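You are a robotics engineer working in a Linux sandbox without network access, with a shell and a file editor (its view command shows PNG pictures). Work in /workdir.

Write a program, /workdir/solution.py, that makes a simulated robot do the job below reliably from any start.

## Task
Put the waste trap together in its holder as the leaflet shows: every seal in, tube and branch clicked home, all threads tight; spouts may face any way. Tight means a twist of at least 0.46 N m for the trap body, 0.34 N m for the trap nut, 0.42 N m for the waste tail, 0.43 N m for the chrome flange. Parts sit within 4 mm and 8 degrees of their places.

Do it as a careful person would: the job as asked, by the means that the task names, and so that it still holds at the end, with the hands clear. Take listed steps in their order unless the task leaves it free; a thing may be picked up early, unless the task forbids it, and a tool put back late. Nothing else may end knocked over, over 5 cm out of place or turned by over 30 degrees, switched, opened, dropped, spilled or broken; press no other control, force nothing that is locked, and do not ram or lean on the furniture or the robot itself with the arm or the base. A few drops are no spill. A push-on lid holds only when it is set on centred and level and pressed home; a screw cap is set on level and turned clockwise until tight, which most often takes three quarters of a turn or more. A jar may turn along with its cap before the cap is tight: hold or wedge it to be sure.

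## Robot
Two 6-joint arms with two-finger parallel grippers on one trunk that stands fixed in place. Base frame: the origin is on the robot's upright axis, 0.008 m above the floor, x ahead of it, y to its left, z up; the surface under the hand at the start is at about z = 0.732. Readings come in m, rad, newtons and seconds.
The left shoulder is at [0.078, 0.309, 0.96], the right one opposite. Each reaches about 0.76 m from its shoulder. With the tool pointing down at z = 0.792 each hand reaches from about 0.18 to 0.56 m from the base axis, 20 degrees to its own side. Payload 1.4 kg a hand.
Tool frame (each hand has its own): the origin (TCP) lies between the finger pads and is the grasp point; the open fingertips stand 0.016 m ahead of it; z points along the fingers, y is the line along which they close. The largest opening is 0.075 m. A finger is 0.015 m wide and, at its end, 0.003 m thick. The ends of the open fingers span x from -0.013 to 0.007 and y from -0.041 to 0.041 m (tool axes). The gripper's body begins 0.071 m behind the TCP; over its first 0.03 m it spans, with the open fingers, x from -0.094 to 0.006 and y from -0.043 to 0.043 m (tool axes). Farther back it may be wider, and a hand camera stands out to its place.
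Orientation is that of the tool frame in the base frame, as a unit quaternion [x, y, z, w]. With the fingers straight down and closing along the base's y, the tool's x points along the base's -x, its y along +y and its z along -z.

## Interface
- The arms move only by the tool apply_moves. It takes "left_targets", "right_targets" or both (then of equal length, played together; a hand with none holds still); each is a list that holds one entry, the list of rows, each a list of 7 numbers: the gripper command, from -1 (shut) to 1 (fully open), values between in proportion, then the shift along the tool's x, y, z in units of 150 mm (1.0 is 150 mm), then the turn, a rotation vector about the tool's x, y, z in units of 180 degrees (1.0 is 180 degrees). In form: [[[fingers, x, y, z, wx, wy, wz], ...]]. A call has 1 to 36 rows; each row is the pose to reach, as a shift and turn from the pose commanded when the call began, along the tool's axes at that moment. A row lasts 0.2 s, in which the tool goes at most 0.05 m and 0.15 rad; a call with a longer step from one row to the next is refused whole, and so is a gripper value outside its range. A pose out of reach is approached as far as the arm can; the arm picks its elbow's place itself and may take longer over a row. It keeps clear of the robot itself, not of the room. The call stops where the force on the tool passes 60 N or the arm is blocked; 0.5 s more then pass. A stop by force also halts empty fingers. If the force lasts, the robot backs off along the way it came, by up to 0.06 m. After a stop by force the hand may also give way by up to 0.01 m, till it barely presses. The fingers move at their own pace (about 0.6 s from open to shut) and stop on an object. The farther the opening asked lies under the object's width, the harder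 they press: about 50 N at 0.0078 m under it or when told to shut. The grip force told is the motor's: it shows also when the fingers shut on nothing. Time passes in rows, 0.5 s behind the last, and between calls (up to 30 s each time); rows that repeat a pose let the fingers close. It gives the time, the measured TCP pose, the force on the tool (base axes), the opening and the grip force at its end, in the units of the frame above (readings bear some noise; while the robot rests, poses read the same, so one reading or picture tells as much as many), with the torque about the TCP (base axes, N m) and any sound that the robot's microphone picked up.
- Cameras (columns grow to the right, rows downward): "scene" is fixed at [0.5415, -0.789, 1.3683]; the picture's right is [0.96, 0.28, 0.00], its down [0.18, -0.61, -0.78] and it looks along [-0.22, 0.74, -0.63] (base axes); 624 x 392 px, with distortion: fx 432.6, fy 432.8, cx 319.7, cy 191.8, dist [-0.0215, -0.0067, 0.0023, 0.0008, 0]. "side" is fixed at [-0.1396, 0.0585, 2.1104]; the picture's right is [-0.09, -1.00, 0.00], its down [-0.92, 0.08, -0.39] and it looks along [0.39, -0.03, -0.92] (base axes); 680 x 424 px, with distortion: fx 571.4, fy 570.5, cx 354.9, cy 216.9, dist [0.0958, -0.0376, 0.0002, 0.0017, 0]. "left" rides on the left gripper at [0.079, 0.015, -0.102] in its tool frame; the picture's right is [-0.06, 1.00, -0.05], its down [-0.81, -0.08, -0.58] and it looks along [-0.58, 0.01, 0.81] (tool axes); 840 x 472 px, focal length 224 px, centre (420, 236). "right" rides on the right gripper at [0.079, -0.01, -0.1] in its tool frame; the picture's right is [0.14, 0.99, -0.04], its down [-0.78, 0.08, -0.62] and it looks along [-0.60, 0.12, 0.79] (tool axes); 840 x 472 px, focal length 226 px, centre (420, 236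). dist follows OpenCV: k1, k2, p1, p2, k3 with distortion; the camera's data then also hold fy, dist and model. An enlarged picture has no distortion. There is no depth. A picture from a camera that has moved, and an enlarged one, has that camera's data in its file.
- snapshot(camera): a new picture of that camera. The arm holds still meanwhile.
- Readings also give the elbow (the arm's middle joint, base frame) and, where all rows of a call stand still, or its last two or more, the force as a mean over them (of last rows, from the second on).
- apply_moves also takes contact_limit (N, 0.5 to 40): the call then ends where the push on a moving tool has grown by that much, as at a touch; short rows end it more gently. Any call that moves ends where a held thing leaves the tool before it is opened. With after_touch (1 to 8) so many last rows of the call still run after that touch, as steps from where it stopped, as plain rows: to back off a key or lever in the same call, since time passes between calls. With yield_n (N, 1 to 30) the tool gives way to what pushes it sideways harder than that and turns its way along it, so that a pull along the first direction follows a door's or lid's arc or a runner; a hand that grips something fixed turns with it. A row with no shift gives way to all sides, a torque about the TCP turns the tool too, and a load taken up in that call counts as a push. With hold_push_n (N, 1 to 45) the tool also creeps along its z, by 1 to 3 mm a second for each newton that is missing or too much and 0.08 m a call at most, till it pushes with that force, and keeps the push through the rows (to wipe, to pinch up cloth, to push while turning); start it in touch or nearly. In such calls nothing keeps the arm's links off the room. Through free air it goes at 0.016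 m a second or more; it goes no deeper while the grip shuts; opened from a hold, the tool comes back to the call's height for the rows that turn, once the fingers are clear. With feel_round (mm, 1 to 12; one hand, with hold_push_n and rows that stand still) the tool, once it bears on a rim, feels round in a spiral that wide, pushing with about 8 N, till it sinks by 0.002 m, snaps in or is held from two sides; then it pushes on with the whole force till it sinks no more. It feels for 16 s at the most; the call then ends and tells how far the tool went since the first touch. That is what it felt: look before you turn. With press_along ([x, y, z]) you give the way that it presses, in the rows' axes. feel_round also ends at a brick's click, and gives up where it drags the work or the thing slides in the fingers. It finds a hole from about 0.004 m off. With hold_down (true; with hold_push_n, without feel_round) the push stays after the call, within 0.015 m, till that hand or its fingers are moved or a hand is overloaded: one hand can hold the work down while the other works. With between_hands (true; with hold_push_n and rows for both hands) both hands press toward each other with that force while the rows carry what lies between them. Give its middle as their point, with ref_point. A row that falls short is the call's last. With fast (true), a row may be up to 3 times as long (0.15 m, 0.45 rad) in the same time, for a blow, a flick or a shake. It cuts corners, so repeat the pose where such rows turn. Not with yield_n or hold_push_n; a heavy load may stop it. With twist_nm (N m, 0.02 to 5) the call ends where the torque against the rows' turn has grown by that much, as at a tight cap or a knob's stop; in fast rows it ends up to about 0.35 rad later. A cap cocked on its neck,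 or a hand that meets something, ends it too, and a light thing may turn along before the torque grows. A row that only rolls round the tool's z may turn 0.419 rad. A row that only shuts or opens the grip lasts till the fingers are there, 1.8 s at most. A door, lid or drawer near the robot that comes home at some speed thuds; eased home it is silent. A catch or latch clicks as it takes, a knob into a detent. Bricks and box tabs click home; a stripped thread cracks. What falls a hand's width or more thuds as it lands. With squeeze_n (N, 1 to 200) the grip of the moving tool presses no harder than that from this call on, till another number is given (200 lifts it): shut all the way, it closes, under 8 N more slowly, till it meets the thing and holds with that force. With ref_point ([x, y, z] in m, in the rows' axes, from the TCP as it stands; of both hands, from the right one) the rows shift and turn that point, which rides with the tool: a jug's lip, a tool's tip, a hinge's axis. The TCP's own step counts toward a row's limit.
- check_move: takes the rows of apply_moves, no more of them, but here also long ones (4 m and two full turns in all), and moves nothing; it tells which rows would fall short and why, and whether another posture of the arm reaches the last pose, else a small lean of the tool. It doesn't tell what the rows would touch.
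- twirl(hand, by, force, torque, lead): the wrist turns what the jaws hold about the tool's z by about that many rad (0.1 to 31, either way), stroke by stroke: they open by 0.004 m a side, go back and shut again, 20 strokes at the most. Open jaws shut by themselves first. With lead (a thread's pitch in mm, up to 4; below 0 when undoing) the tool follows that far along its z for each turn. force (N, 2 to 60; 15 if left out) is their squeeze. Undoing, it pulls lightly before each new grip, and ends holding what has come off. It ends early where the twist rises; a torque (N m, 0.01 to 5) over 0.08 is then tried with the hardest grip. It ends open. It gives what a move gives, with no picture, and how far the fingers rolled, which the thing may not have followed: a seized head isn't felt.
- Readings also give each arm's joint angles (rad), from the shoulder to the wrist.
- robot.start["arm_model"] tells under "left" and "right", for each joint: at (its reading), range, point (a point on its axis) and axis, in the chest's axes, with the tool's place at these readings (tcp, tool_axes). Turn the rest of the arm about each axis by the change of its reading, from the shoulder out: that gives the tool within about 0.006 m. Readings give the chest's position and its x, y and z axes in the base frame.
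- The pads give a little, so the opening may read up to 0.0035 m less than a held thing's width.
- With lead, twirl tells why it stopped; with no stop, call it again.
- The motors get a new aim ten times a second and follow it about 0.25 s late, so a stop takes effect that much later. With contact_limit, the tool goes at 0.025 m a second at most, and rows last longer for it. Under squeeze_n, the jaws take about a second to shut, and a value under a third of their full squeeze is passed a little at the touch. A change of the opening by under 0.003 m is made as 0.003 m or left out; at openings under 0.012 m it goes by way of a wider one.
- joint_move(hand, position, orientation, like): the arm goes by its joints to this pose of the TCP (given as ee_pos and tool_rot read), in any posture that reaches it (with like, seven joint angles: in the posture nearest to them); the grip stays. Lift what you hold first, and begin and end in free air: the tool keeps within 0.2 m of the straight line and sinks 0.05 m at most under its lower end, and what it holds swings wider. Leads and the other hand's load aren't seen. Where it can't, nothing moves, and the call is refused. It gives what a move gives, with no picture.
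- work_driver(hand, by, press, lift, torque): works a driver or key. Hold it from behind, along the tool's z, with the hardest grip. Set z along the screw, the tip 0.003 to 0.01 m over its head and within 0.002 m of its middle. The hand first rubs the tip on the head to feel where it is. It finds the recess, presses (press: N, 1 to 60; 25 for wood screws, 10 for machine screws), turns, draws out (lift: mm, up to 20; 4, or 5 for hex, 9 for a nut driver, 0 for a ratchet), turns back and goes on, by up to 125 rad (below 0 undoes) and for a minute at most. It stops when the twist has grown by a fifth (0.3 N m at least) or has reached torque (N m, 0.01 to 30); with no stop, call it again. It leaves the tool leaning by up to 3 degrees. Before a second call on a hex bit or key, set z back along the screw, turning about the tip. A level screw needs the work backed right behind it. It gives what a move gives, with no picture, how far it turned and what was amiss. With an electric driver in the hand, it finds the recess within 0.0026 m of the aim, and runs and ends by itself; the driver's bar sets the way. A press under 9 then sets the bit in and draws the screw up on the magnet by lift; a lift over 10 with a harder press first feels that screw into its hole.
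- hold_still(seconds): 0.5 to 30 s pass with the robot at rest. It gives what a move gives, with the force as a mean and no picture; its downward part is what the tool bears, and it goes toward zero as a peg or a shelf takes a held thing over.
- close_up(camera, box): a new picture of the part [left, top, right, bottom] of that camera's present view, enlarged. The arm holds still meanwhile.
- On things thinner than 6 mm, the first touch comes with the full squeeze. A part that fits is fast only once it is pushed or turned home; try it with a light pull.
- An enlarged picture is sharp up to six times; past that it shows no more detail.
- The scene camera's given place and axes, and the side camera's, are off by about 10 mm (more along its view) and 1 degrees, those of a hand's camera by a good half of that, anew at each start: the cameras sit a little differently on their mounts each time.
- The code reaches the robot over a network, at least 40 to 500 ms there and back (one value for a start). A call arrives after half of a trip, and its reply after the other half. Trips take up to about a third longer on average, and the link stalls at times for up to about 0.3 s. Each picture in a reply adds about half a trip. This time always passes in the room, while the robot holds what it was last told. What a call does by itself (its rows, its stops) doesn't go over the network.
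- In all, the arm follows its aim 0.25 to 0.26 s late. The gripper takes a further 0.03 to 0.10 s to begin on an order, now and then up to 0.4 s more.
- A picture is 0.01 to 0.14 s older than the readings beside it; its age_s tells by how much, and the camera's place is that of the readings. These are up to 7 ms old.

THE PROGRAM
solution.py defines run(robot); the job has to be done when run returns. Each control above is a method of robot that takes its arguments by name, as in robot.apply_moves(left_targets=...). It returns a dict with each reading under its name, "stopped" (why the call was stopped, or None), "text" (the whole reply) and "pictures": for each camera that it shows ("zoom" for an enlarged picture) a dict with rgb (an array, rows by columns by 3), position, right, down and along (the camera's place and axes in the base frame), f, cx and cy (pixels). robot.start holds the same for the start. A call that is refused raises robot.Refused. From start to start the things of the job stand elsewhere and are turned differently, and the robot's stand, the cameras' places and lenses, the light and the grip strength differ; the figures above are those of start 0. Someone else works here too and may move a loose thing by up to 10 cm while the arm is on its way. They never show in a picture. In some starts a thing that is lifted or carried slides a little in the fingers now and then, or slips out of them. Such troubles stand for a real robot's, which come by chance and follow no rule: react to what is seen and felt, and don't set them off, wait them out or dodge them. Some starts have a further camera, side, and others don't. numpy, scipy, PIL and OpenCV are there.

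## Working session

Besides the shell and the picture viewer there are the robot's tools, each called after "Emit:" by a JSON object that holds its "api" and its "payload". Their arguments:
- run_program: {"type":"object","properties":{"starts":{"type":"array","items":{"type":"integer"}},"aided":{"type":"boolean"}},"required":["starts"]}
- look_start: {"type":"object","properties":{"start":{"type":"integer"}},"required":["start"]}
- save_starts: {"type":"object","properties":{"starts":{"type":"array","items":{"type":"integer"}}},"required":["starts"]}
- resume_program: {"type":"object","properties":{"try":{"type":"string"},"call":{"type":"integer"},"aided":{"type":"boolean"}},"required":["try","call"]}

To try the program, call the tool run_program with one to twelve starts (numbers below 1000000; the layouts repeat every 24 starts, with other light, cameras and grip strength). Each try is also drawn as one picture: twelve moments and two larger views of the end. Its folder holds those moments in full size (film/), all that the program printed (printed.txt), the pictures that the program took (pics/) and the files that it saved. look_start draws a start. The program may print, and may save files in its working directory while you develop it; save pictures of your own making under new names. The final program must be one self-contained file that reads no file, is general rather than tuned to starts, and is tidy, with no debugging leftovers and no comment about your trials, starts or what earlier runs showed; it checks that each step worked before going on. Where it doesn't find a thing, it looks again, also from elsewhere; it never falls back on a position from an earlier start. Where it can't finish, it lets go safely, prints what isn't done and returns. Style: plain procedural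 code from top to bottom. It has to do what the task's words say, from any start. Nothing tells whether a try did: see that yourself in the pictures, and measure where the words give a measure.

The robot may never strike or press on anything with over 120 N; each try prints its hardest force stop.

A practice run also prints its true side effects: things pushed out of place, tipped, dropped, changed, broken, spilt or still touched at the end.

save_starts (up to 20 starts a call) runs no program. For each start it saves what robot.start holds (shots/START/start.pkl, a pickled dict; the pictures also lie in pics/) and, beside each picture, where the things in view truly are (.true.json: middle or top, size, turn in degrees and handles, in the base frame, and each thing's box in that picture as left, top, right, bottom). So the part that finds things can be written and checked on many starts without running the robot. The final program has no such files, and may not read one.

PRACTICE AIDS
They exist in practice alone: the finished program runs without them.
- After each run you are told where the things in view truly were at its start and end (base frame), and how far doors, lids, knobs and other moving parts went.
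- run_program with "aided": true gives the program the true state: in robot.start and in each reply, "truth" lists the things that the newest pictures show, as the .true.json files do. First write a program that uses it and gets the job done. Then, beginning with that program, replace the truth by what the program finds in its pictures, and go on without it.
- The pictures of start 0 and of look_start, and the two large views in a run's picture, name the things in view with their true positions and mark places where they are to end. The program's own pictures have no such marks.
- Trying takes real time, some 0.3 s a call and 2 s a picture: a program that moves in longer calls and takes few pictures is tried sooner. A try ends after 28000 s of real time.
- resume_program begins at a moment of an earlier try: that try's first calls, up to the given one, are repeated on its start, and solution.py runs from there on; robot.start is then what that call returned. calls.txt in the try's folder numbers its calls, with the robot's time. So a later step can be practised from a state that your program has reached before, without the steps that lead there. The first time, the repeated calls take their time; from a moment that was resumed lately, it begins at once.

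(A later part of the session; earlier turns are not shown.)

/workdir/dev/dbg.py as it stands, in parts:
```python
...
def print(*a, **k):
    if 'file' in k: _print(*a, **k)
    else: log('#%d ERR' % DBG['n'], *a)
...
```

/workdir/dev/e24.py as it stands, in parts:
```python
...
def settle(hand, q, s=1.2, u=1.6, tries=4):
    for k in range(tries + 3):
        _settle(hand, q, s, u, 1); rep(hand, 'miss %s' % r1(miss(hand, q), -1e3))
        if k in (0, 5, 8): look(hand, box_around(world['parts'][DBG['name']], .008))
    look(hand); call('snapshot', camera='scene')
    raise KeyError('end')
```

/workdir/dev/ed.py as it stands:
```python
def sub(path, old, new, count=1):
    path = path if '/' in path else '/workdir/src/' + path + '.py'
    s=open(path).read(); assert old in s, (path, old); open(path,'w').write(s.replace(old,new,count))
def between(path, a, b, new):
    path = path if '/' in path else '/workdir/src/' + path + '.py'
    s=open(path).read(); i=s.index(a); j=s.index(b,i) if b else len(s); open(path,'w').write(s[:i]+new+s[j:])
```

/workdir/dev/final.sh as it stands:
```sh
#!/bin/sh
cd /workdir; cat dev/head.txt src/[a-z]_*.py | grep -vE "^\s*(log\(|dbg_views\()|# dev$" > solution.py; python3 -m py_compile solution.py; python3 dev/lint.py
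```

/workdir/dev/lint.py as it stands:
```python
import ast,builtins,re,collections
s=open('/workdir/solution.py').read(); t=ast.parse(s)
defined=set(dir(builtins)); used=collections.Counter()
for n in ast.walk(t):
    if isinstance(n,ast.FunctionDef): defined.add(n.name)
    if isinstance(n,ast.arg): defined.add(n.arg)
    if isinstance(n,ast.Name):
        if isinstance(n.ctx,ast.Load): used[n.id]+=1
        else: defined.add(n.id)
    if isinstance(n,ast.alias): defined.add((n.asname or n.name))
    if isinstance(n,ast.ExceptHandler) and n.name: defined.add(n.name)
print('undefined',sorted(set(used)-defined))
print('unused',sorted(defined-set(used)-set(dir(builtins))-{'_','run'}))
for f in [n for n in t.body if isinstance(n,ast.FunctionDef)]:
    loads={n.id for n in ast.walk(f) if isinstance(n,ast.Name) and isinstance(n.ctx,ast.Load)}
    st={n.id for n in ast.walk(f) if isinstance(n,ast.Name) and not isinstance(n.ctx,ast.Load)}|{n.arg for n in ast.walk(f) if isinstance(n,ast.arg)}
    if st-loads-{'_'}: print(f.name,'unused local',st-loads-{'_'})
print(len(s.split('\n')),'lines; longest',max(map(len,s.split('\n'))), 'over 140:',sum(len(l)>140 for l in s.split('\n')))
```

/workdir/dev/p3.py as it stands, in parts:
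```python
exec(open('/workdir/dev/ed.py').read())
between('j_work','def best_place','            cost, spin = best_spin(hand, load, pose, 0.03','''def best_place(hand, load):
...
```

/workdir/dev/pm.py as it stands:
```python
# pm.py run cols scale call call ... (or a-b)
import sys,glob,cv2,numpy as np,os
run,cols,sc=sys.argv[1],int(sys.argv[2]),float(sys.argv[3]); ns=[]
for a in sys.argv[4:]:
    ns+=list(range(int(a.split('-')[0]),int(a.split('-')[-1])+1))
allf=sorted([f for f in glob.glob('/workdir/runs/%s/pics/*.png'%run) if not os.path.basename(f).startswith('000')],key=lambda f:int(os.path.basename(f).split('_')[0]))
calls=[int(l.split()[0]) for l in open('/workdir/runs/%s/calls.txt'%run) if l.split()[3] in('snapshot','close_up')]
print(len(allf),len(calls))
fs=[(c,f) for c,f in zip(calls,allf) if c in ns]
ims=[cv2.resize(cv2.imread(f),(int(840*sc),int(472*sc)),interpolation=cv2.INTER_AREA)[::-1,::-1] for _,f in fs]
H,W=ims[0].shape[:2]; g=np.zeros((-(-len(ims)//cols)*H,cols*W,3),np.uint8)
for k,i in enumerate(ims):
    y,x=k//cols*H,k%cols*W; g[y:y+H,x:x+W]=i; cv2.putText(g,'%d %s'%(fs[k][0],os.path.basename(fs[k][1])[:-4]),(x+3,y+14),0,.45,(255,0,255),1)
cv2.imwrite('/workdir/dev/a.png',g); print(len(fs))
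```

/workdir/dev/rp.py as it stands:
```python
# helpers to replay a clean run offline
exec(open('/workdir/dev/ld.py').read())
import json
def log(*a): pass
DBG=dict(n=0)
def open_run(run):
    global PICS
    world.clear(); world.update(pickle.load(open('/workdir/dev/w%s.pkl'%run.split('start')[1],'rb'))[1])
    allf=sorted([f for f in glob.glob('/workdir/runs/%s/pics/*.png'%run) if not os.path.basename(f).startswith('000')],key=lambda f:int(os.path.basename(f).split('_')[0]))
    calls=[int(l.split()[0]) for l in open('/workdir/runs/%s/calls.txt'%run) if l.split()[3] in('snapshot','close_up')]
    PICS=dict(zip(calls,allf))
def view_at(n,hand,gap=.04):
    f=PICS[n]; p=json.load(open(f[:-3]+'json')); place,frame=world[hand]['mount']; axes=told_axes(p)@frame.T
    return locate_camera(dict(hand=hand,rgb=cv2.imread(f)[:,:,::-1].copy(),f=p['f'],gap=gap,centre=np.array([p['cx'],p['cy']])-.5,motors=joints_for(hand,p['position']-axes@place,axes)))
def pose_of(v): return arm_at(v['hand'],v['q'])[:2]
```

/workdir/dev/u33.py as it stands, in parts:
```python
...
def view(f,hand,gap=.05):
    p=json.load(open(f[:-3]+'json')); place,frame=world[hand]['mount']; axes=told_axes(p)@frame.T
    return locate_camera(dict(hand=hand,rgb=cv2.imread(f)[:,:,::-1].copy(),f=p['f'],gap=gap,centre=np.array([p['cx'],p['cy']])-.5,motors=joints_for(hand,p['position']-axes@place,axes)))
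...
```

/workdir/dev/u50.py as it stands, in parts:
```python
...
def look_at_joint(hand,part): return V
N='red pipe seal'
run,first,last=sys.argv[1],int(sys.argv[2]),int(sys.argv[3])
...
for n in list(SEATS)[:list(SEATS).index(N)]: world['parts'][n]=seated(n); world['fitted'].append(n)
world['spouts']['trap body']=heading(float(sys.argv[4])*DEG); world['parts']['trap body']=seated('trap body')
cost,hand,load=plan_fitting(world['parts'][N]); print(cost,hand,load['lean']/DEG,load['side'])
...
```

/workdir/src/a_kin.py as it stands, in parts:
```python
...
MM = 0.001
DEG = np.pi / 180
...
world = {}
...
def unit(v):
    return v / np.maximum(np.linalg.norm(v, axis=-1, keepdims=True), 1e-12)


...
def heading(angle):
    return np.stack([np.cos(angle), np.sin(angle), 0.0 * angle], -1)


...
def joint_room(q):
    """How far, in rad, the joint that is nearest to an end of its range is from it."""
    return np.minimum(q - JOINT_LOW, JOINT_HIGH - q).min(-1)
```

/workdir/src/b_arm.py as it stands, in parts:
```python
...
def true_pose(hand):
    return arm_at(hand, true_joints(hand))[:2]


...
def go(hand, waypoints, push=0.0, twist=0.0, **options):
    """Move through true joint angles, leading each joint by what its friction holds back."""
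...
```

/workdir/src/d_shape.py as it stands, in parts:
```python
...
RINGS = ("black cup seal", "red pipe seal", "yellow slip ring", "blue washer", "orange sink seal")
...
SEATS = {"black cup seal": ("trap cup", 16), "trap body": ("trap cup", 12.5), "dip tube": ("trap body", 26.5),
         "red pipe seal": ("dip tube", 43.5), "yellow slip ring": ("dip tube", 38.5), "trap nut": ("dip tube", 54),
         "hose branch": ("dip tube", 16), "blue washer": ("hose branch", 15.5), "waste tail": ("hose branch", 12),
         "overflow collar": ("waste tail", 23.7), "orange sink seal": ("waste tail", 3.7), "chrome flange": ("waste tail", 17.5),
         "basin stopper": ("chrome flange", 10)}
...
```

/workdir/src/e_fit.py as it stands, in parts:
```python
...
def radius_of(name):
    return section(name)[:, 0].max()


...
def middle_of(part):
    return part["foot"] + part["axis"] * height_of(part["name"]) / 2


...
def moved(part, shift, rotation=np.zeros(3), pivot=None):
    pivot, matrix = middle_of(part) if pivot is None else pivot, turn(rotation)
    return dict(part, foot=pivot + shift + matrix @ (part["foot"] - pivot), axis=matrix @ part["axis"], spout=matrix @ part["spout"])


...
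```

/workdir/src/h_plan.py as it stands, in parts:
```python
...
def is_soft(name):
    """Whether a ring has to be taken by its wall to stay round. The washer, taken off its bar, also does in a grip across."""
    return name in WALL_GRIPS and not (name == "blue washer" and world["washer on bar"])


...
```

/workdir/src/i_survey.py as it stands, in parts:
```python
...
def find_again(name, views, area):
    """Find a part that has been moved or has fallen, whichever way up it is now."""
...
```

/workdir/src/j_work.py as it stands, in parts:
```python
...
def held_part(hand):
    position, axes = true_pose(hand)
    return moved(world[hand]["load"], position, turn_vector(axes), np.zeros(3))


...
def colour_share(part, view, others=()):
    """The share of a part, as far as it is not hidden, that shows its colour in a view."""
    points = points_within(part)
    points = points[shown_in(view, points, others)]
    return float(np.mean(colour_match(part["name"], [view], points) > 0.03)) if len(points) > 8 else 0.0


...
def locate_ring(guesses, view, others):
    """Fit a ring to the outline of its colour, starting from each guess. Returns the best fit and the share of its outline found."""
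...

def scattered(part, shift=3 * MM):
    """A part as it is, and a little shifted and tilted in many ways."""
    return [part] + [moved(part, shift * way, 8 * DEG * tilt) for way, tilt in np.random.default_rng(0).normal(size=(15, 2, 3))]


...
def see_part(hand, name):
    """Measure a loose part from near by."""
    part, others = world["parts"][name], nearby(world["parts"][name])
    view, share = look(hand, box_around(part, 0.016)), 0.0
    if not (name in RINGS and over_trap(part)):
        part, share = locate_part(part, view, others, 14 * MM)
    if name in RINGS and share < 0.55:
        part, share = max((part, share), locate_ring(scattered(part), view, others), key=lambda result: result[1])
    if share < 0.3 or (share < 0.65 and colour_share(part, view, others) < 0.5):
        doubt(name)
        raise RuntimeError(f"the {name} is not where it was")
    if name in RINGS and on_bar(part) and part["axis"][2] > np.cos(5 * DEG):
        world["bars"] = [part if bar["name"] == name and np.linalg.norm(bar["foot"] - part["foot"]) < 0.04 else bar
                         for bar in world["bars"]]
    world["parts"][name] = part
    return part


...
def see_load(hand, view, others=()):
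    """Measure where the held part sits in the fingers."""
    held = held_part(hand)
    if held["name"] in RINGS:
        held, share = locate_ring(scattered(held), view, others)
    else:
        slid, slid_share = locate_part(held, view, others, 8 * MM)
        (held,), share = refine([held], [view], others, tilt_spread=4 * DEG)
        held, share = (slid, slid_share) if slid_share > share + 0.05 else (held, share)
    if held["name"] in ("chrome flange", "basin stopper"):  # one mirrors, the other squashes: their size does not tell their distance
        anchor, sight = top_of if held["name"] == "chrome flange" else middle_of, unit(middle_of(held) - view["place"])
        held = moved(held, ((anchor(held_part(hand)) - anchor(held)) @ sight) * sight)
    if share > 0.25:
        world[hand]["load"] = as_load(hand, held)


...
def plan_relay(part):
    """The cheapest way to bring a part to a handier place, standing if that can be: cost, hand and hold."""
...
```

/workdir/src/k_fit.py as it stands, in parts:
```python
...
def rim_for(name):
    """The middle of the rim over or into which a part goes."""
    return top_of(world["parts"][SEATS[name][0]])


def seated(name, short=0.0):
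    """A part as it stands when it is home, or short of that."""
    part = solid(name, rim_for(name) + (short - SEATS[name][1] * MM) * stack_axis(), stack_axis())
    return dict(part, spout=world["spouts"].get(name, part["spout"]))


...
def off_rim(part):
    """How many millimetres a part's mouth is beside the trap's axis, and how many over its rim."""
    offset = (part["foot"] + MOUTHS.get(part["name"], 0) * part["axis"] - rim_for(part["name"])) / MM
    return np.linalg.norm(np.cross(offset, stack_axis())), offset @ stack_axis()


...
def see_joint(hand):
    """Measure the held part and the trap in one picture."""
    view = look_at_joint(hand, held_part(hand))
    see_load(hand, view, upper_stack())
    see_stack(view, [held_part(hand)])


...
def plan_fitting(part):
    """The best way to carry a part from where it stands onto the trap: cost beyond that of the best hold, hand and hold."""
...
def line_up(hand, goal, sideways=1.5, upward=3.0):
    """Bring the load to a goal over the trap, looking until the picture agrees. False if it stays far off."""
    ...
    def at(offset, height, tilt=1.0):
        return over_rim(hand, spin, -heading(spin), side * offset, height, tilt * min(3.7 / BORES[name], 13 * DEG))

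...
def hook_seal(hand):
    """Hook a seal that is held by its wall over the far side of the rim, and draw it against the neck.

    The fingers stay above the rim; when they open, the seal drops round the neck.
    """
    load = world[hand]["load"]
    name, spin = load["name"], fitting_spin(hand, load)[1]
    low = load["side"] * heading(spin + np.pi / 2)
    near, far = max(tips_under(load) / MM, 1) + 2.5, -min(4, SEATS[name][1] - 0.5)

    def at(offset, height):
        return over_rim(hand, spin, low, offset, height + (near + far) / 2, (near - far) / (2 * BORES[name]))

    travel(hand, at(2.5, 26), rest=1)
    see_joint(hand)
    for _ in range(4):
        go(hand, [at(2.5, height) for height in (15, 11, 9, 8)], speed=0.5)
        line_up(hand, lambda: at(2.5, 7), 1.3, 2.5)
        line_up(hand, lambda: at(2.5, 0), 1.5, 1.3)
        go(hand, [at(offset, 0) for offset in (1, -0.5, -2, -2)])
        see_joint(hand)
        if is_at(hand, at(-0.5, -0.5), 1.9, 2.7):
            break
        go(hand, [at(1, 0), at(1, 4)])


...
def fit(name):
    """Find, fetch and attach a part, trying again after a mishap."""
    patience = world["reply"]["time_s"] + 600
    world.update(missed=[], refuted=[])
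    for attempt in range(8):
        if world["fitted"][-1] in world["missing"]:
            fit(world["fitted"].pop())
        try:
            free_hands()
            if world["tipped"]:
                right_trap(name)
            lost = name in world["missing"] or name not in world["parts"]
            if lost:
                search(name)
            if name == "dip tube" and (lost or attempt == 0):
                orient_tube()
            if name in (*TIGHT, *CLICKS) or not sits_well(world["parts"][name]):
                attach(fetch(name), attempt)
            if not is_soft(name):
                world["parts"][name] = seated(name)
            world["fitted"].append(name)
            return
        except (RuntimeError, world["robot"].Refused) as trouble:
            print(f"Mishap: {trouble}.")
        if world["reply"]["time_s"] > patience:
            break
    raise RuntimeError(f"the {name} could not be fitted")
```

```bash
cd /workdir && cat > dev/u51.py <<'E'
exec(open('/workdir/dev/rp.py').read())
def r1(v, k=1, d=1): return np.round(np.asarray(v) * k, d).tolist()
def true_joints(hand): return V['q']
for run in sys.argv[1:]:
    open_run(run)
    for N in SEATS:
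        if is_soft(N) and N in world['parts']:
            cost,hand,load=plan_fitting(world['parts'][N])
            if cost<4.5:
                rows=[]; world[hand]['load']=load
                for n in sorted(PICS)[30:]:
                    if 'zoom' not in PICS[n]: continue
                    V=view_at(n,hand,.002)
                    if not np.isfinite(V['q']).all() or joint_room(V['q'])<0: continue
                    p=held_part(hand)
                    if p['axis'][2]<.9 or min(np.linalg.norm(p['foot']-rim_for(N)),np.linalg.norm(p['foot']-world['parts'][N]['foot']))>.045 or colour_share(p,V)<.35: continue
                    see_load(hand,V); l=world[hand]['load']; p=held_part(hand)
                    d=middle_of(l)-middle_of(load); s=unit(middle_of(p)-V['place'])
                    rows.append((n,r1(d[1]*load['side'],1e3),r1(d@(s@true_pose(hand)[1]),1e3)))
                    if len(rows)>4: break
                if rows: print(run[-3:],N[:3],hand[0],round(load['lean']/DEG),load['side'],'slant',round(np.arcsin(-s@p['axis'])/DEG),rows,flush=True)
                world[hand]['load']=None
        world['parts'][N]=seated(N); world['fitted'].append(N)
E
ls -d runs/*start2{01,12,15,25,29,33} | tr '\n' ' '; (timeout 300 python3 dev/u51.py 079_start241 047_start201 060_start212 060_start215 > /tmp/o1 2>&1 & timeout 300 python3 dev/u51.py 079_start245 067_start225 067_start229 067_start233 > /tmp/o2 2>&1; wait); cat /tmp/o1 /tmp/o2
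```

```text
runs/047_start201 runs/052_start201 runs/053_start201 runs/054_start201 runs/059_start201 runs/060_start212 runs/060_start215 runs/062_start212 runs/063_start212 runs/065_start212 runs/067_start225 runs/067_start229 runs/067_start233 runs/069_start233 runs/070_start229 runs/071_start233 runs/072_start233 runs/073_start229 runs/074_start233 runs/075_start229 runs/076_start233 runs/077_start229 241 bla r 30 -1 slant 26 [(65, -0.0, 0.0), (74, -0.9, 1.6), (76, -0.9, 2.1), (80, -0.9, 1.7), (82, -0.9, 1.7)]
241 red r 50 1 slant 1 [(106, 0.0, 0.0), (232, 0.0, 0.0), (248, -1.4, -1.6), (250, -4.1, -8.6), (254, -5.3, -11.9)]
201 bla l 40 1 slant 21 [(66, 0.0, 0.0), (75, -0.4, 1.9), (77, -0.1, 3.4), (84, -0.3, 2.9), (89, -0.3, 2.5)]
201 red l 50 1 slant 6 [(267, -3.6, -0.3), (269, -0.6, 1.5), (272, -0.7, 0.7), (277, -0.9, -0.0), (279, -1.6, -4.1)]
212 bla l 15 1 slant 39 [(66, 0.0, 0.0), (70, -0.9, 1.3), (72, -0.9, 1.6), (75, -0.9, 1.6), (79, -0.9, 1.7)]
215 bla l 30 -1 slant 25 [(73, -0.6, 0.6), (75, -0.5, 1.0), (79, -0.6, 0.9), (81, -0.6, 0.8), (83, -0.6, 0.7)]
245 bla l 25 1 slant 27 [(71, -0.7, 0.7), (73, -0.6, 1.5), (76, -0.7, 0.8), (78, -0.7, 0.9), (80, -0.7, 0.9)]
245 red l 35 1 slant 23 [(215, -0.6, 1.7), (217, -0.4, 3.4), (219, -0.5, 2.8), (222, -0.6, 2.0), (224, -0.7, 1.8)]
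225 bla r 35 -1 slant 18 [(65, -0.0, 0.0), (72, -1.0, -0.0), (74, -0.9, 0.4), (79, -0.9, 0.5), (84, -0.9, 0.2)]
225 ora r 45 -1 slant 1 [(571, -0.8, -0.4), (573, -3.4, -9.4), (576, -4.6, -13.7), (579, -4.0, -11.5), (583, -3.7, -10.6)]
229 bla l 25 1 slant 32 [(66, 0.0, 0.0), (71, -1.1, 1.0), (73, -1.0, 1.4), (79, -1.0, 1.5), (84, -1.1, 1.2)]
233 bla r 25 -1 slant 33 [(65, -0.0, 0.0), (71, -0.7, 1.6), (73, -0.6, 1.9), (77, -0.7, 1.9), (80, -0.7, 1.7)]
233 red l 40 -1 slant 21 [(289, -0.3, 2.1), (291, 0.0, 3.7), (294, -0.2, 2.7), (296, -0.2, 2.7), (300, -0.1, 3.4)]
233 ora r 45 -1 slant 12 [(602, -0.8, 0.8), (604, -0.7, 1.1), (606, -0.6, 1.1), (609, -0.7, 0.7), (611, -0.7, 0.9)]
```

```bash
cd /workdir && cat > /tmp/p.py <<'E'
exec(open('/workdir/dev/ed.py').read())
sub('j_work','''    """Measure where the held part sits in the fingers."""
    held = held_part(hand)
    if held["name"] in RINGS:
''','''    """Measure where the held part sits in the fingers.

    The picture does not tell the distance of the mirroring flange, the squashed stopper or a ring seen edge-on.
    """
    held, name = held_part(hand), world[hand]["load"]["name"]
    if name in RINGS:
''')
sub('j_work','''    if held["name"] in ("chrome flange", "basin stopper"):  # one mirrors, the other squashes: their size does not tell their distance
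        anchor, sight = top_of if held["name"] == "chrome flange" else middle_of, unit(middle_of(held) - view["place"])
''','''    sight = unit(middle_of(held) + held["side"] * radius_of(name) * true_pose(hand)[1][:, 1] - view["place"])
    edge_on = name in RINGS and abs(unit(middle_of(held) - view["place"]) @ held["axis"]) < np.sin(10 * DEG)
    if edge_on or name in ("chrome flange", "basin stopper"):
        anchor = top_of if name == "chrome flange" else middle_of
''')
sub('k_fit','''        line_up(hand, lambda: at(2.5, 7), 1.3, 2.5)
        line_up(hand, lambda: at(2.5, 0), 1.5, 1.3)
''','''        line_up(hand, lambda: at(2.5, 7), 1.3, 2.5)
        on_neck = at(1, -1.5)
        line_up(hand, lambda: at(2.5, 0), 1.5, 1.3)
''')
sub('k_fit','''        go(hand, [at(1, 0), at(1, 4)])
''','''        go(hand, [at(1, 0), at(1, 4), at(1, 5)])
        see_joint(hand)
        if off_rim(held_part(hand))[1] < 0.5:  # the seal clings to the neck and lifts the trap
            settle(hand, on_neck, 2, 1.5)
            break
''')
sub('k_fit','''world["reply"]["time_s"] + 600''','''world["reply"]["time_s"] + 900''')
sub('k_fit','''    for attempt in range(8):
        if world["fitted"][-1]''','''    for attempt in range(13):
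        if world["fitted"][-1]''')
E
python3 /tmp/p.py && grep -n "def moved" -A8 src/*.py; (timeout 300 python3 dev/u51.py 079_start241 047_start201  > /tmp/o1 2>&1 & timeout 300 python3 dev/u51.py 067_start225 > /tmp/o2 2>&1; wait); cat /tmp/o1 /tmp/o2; timeout 300 python3 dev/u50.py 079_start241 248 273 150 | tail -7;  python3 dev/pm.py 079_start241 3 0.66 399-412
```

```text
src/e_fit.py:169:def moved(part, shift, rotation=np.zeros(3), pivot=None):
src/e_fit.py-170-    pivot, matrix = middle_of(part) if pivot is None else pivot, turn(rotation)
src/e_fit.py-171-    return dict(part, foot=pivot + shift + matrix @ (part["foot"] - pivot), axis=matrix @ part["axis"], spout=matrix @ part["spout"])
src/e_fit.py-172-
src/e_fit.py-173-
src/e_fit.py-174-def edge_maps(view, shrink):
src/e_fit.py-175-    """For twelve directions, how much clearer than its surroundings an edge is at each pixel of the shrunk picture."""
src/e_fit.py-176-    small = cv2.resize(view["rgb"], None, fx=shrink, fy=shrink, interpolation=cv2.INTER_AREA)
src/e_fit.py-177-    tensor, maps = edge_tensor(small, 0.8), []
241 bla r 30 -1 slant 26 [(65, -0.0, 0.0), (74, -0.9, 1.6), (76, -0.9, 2.1), (80, -0.9, 1.7), (82, -0.9, 1.7)]
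241 red r 50 1 slant 2 [(106, 0.0, 0.0), (232, 0.0, 0.0), (248, -0.8, 0.1), (250, -0.9, 0.1), (254, -0.9, 0.1)]
201 bla l 40 1 slant 21 [(66, 0.0, 0.0), (75, -0.4, 1.9), (77, -0.1, 3.4), (84, -0.3, 2.9), (89, -0.3, 2.5)]
201 red l 50 1 slant 6 [(267, -3.5, 0.5), (269, -0.8, -0.0), (272, -0.8, -0.0), (277, -0.9, 0.0), (279, -0.8, -0.0)]
225 bla r 35 -1 slant 18 [(65, -0.0, 0.0), (72, -1.0, -0.0), (74, -0.9, 0.4), (79, -0.9, 0.5), (84, -0.9, 0.2)]
225 ora r 45 -1 slant 1 [(571, -0.6, 0.1), (573, -0.8, 0.1), (576, -0.8, 0.1), (579, -0.8, 0.1), (583, -0.8, 0.1)]
250 load [-0.8, -0.8, -0.4] [-2.4, -3.9, 3.3] off low/fw/up [-2.1, 0.3, 24.0] tilt [-3.9, 2.0] rim [578.1, -79.4, 881.3] [0.7, 0.0] tips 0.2
254 load [-0.7, -0.8, -0.3] [-2.4, -3.5, 3.2] off low/fw/up [3.3, 7.6, 3.8] tilt [-3.5, 1.1] rim [578.3, -78.8, 881.7] [1.1, 0.1] tips 0.2
256 load [-0.6, -0.8, -0.2] [-2.4, -3.3, 3.2] off low/fw/up [3.9, 8.1, 4.1] tilt [-3.3, 1.0] rim [578.0, -78.5, 881.9] [1.1, 0.0] tips 0.2
261 load [-0.6, -0.8, -0.2] [-2.5, -3.0, 3.3] off low/fw/up [4.2, 9.6, 2.1] tilt [-3.0, 1.4] rim [577.8, -78.6, 880.1] [1.4, 0.3] tips 0.3
266 load [-0.7, -0.7, -0.3] [-2.5, -3.1, 3.4] off low/fw/up [4.5, 9.9, 1.9] tilt [-3.1, 1.6] rim [577.2, -78.2, 879.7] [1.4, 0.3] tips 0.3
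271 load [-0.7, -0.7, -0.3] [-2.5, -3.6, 3.3] off low/fw/up [4.6, 10.1, 1.9] tilt [-3.6, 1.6] rim [578.8, -77.0, 879.6] [1.9, 0.6] tips 0.2
273 load [-0.7, -0.7, -0.3] [-2.5, -4.0, 3.4] off low/fw/up [4.8, 10.2, 1.8] tilt [-4.0, 1.5] rim [579.8, -77.7, 880.7] [1.9, 0.6] tips 0.1
108 108
7
```

View /workdir/dev/a.png

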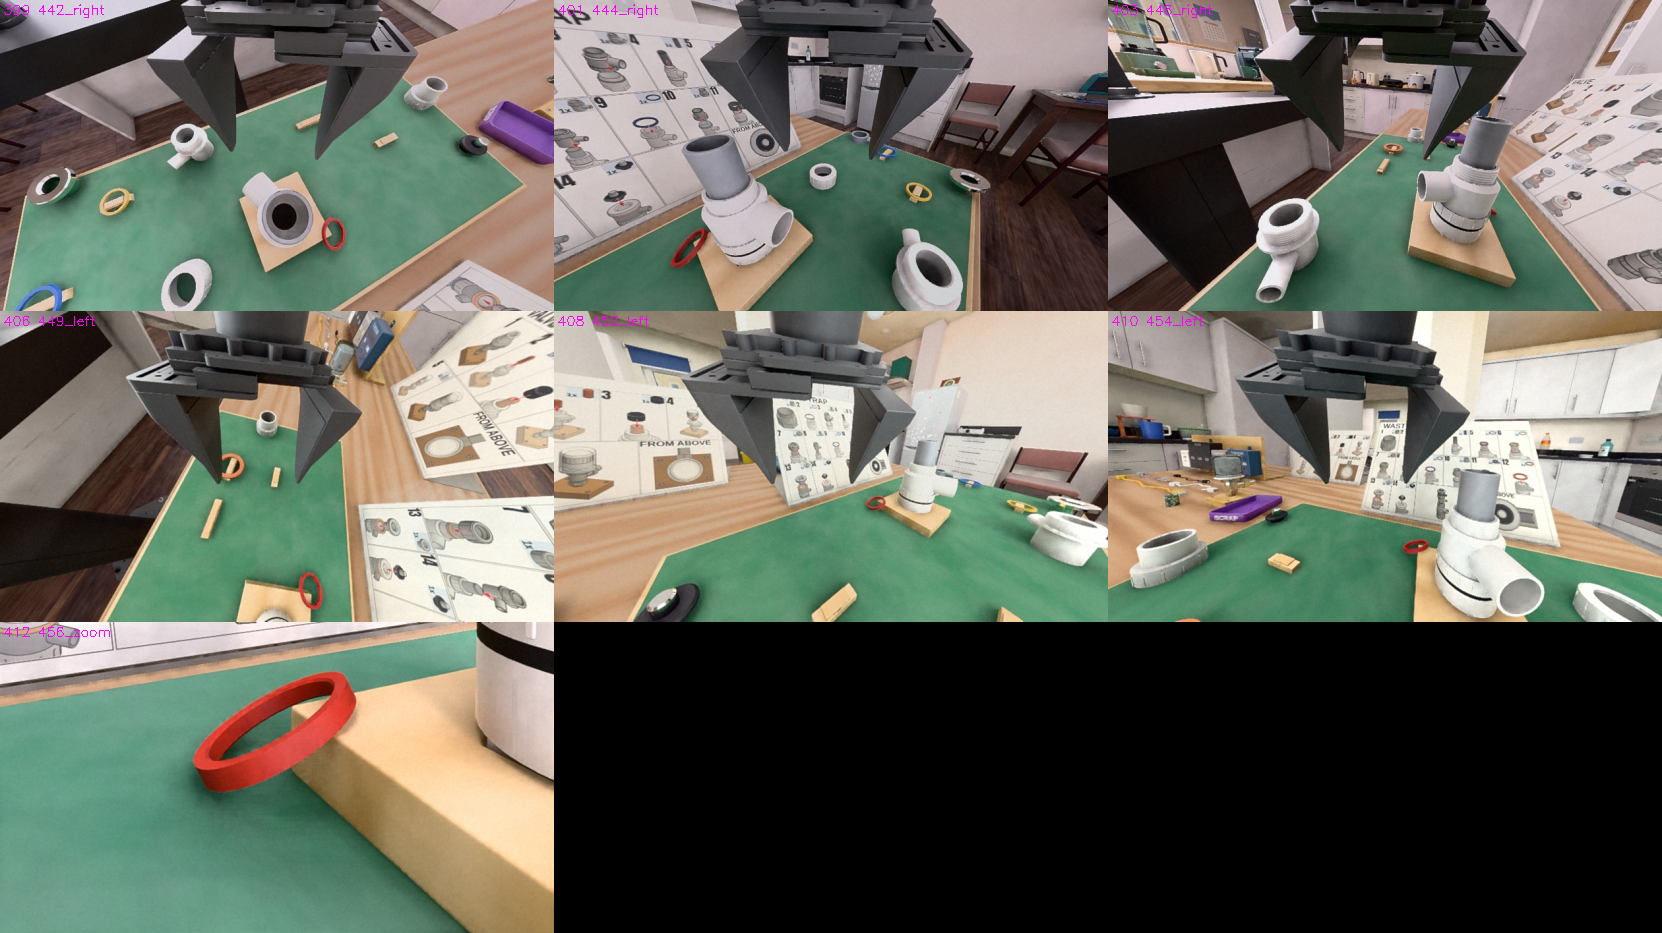

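```bash
cd /workdir && grep -n "scattered" src/*.py && cat > /tmp/p.py <<'E'
exec(open('/workdir/dev/ed.py').read())
sub('j_work','''def scattered(part, shift=3 * MM):
    """A part as it is, and a little shifted and tilted in many ways."""
    return [part] + [moved(part, shift * way, 8 * DEG * tilt) for way, tilt in np.random.default_rng(0).normal(size=(15, 2, 3))]
''','''def scattered(part, spread=1):
    """A part as it is, and a little shifted and tilted in many ways."""
    changes = np.random.default_rng(0).normal(scale=spread, size=(15 * spread, 2, 3))
    return [part] + [moved(part, 3 * MM * way, 8 * DEG * tilt) for way, tilt in changes]
''')
sub('j_work','''    if name in RINGS and share < 0.55:
        part, share = max((part, share), locate_ring(scattered(part), view, others), key=lambda result: result[1])
''','''    for spread, enough in ((1, 0.55), (3, 0.4)):
        if name in RINGS and share < enough:
            part, share = max((part, share), locate_ring(scattered(part, spread), view, others), key=lambda result: result[1])
''')
E
python3 /tmp/p.py; cat > dev/u52.py <<'E'
exec(open('/workdir/dev/rp.py').read())
import time
def r1(v, k=1, d=1): return np.round(np.asarray(v) * k, d).tolist()
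def true_joints(hand): return V['q']
def look(hand,*a): return V
def log(*a): print(*a)
N='red pipe seal'
open_run('079_start241')
world['spouts']['trap body']=heading(150*DEG)
for n in list(SEATS)[:list(SEATS).index(N)]: world['parts'][n]=seated(n); world['fitted'].append(n)
world['parts'].pop(N)
for ns,h,c in (((399,401,403),'right',[.6,-.07]),((406,408,410),'left',[.62,.08])):
    vs=[view_at(n,h,.075) for n in ns]
    f=find_again(N,vs,np.array([np.array(c)-.15,np.array(c)+.15])); print([(r1(p['foot'],1e3),r1(p['axis']),p['score']) for p in f])
world['parts'][N]=f[0]
V=view_at(412,'left',.014); t=time.time()
p=see_part('left',N); print(r1(middle_of(p),1e3),r1(p['axis'],1,2),colour_share(p,V),time.time()-t)
c,h,l=plan_fitting(p); print(c,h,l and (l['lean']/DEG,l['side']))
c,h,l=plan_relay(p); print(c,h,l and (l['lean']/DEG,l['side']))
E
timeout 400 python3 dev/u52.py
```

```text
src/j_work.py:90:def scattered(part, shift=3 * MM):
src/j_work.py:115:        part, share = max((part, share), locate_ring(scattered(part), view, others), key=lambda result: result[1])
src/j_work.py:172:        held, share = locate_ring(scattered(held), view, others)
  guesses [([638.0, -25.0, 725.0], [0.0, 0.0, 1.0], 0.12), ([636.0, -26.0, 737.0], [0.0, 0.0, 1.0], 0.12), ([634.0, -28.0, 741.0], [0.0, 0.0, 1.0], 0.11), ([625.0, -35.0, 751.0], [-0.9, -0.3, 0.0], 0.05)]
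[]
  guesses [([636.0, -29.0, 735.0], [0.0, 0.0, 1.0], 0.32), ([634.0, -28.0, 745.0], [0.0, 0.0, 1.0], 0.29), ([641.0, -36.0, 727.0], [0.0, 0.0, 1.0], 0.19), ([600.0, -8.0, 745.0], [0.0, 0.0, 1.0], 0.02)]
[([636.5, -29.5, 735.0], [0.0, 0.0, 1.0], np.float64(0.3210627127492397))]
[632.6, -23.6, 743.8] [0.35, 0.33, 0.88] 0.9416666666666667 2.156870126724243
1.8875852671366609 left (np.float64(58.00000000000001), -1)
3.9491618724959543 left (np.float64(45.0), -1)
```

```bash
cd /workdir && sh dev/final.sh; grep -c DBG solution.py; timeout 250 python3 dev/mock.py 5 2>&1 | tail -5; cp solution.py dev/solution_080.py; rm -rf dev/src_bak_080; cp -r src dev/src_bak_080; diff dev/solution_079.py solution.py
```

```text
undefined []
unused []
2357 lines; longest 140 over 140: 0
0
5 total 712 290 90 ['black 19s 11c 7p cpu0', 'trap 94s 28c 5p cpu1', 'dip 59s 29c 12p cpu4', 'red 18s 10c 7p cpu0', 'yellow 22s 15c 6p cpu0', 'trap 102s 34c 6p cpu1', 'hose 21s 11c 5p cpu0', 'blue 54s 29c 10p cpu2', 'waste 104s 34c 5p cpu1', 'overflow 59s 31c 9p cpu1', 'orange 19s 10c 7p cpu0', 'chrome 109s 35c 5p cpu1', 'basin 25s 12c 6p cpu1']
1565c1565
< def scattered(part, shift=3 * MM):
---
> def scattered(part, spread=1):
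1567c1567,1568
<     return [part] + [moved(part, shift * way, 8 * DEG * tilt) for way, tilt in np.random.default_rng(0).normal(size=(15, 2, 3))]
---
>     changes = np.random.default_rng(0).normal(scale=spread, size=(15 * spread, 2, 3))
>     return [part] + [moved(part, 3 * MM * way, 8 * DEG * tilt) for way, tilt in changes]
1589,1590c1590,1592
<     if name in RINGS and share < 0.55:
<         part, share = max((part, share), locate_ring(scattered(part), view, others), key=lambda result: result[1])
---
>     for spread, enough in ((1, 0.55), (3, 0.4)):
>         if name in RINGS and share < enough:
>             part, share = max((part, share), locate_ring(scattered(part, spread), view, others), key=lambda result: result[1])
1640,1642c1642,1647
<     """Measure where the held part sits in the fingers."""
<     held = held_part(hand)
<     if held["name"] in RINGS:
---
>     """Measure where the held part sits in the fingers.
> 
>     The picture does not tell the distance of the mirroring flange, the squashed stopper or a ring seen edge-on.
>     """
>     held, name = held_part(hand), world[hand]["load"]["name"]
>     if name in RINGS:
1648,1649c1653,1656
<     if held["name"] in ("chrome flange", "basin stopper"):  # one mirrors, the other squashes: their size does not tell their distance
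<         anchor, sight = top_of if held["name"] == "chrome flange" else middle_of, unit(middle_of(held) - view["place"])
---
>     sight = unit(middle_of(held) + held["side"] * radius_of(name) * true_pose(hand)[1][:, 1] - view["place"])
>     edge_on = name in RINGS and abs(unit(middle_of(held) - view["place"]) @ held["axis"]) < np.sin(10 * DEG)
>     if edge_on or name in ("chrome flange", "basin stopper"):
>         anchor = top_of if name == "chrome flange" else middle_of
2074a2082
>         on_neck = at(1, -1.5)
2080c2088,2092
<         go(hand, [at(1, 0), at(1, 4)])
---
>         go(hand, [at(1, 0), at(1, 4), at(1, 5)])
>         see_joint(hand)
>         if off_rim(held_part(hand))[1] < 0.5:  # the seal clings to the neck and lifts the trap
>             settle(hand, on_neck, 2, 1.5)
>             break
2302c2314
<     patience = world["reply"]["time_s"] + 600
---
>     patience = world["reply"]["time_s"] + 900
2304c2316
<     for attempt in range(8):
---
>     for attempt in range(13):
```

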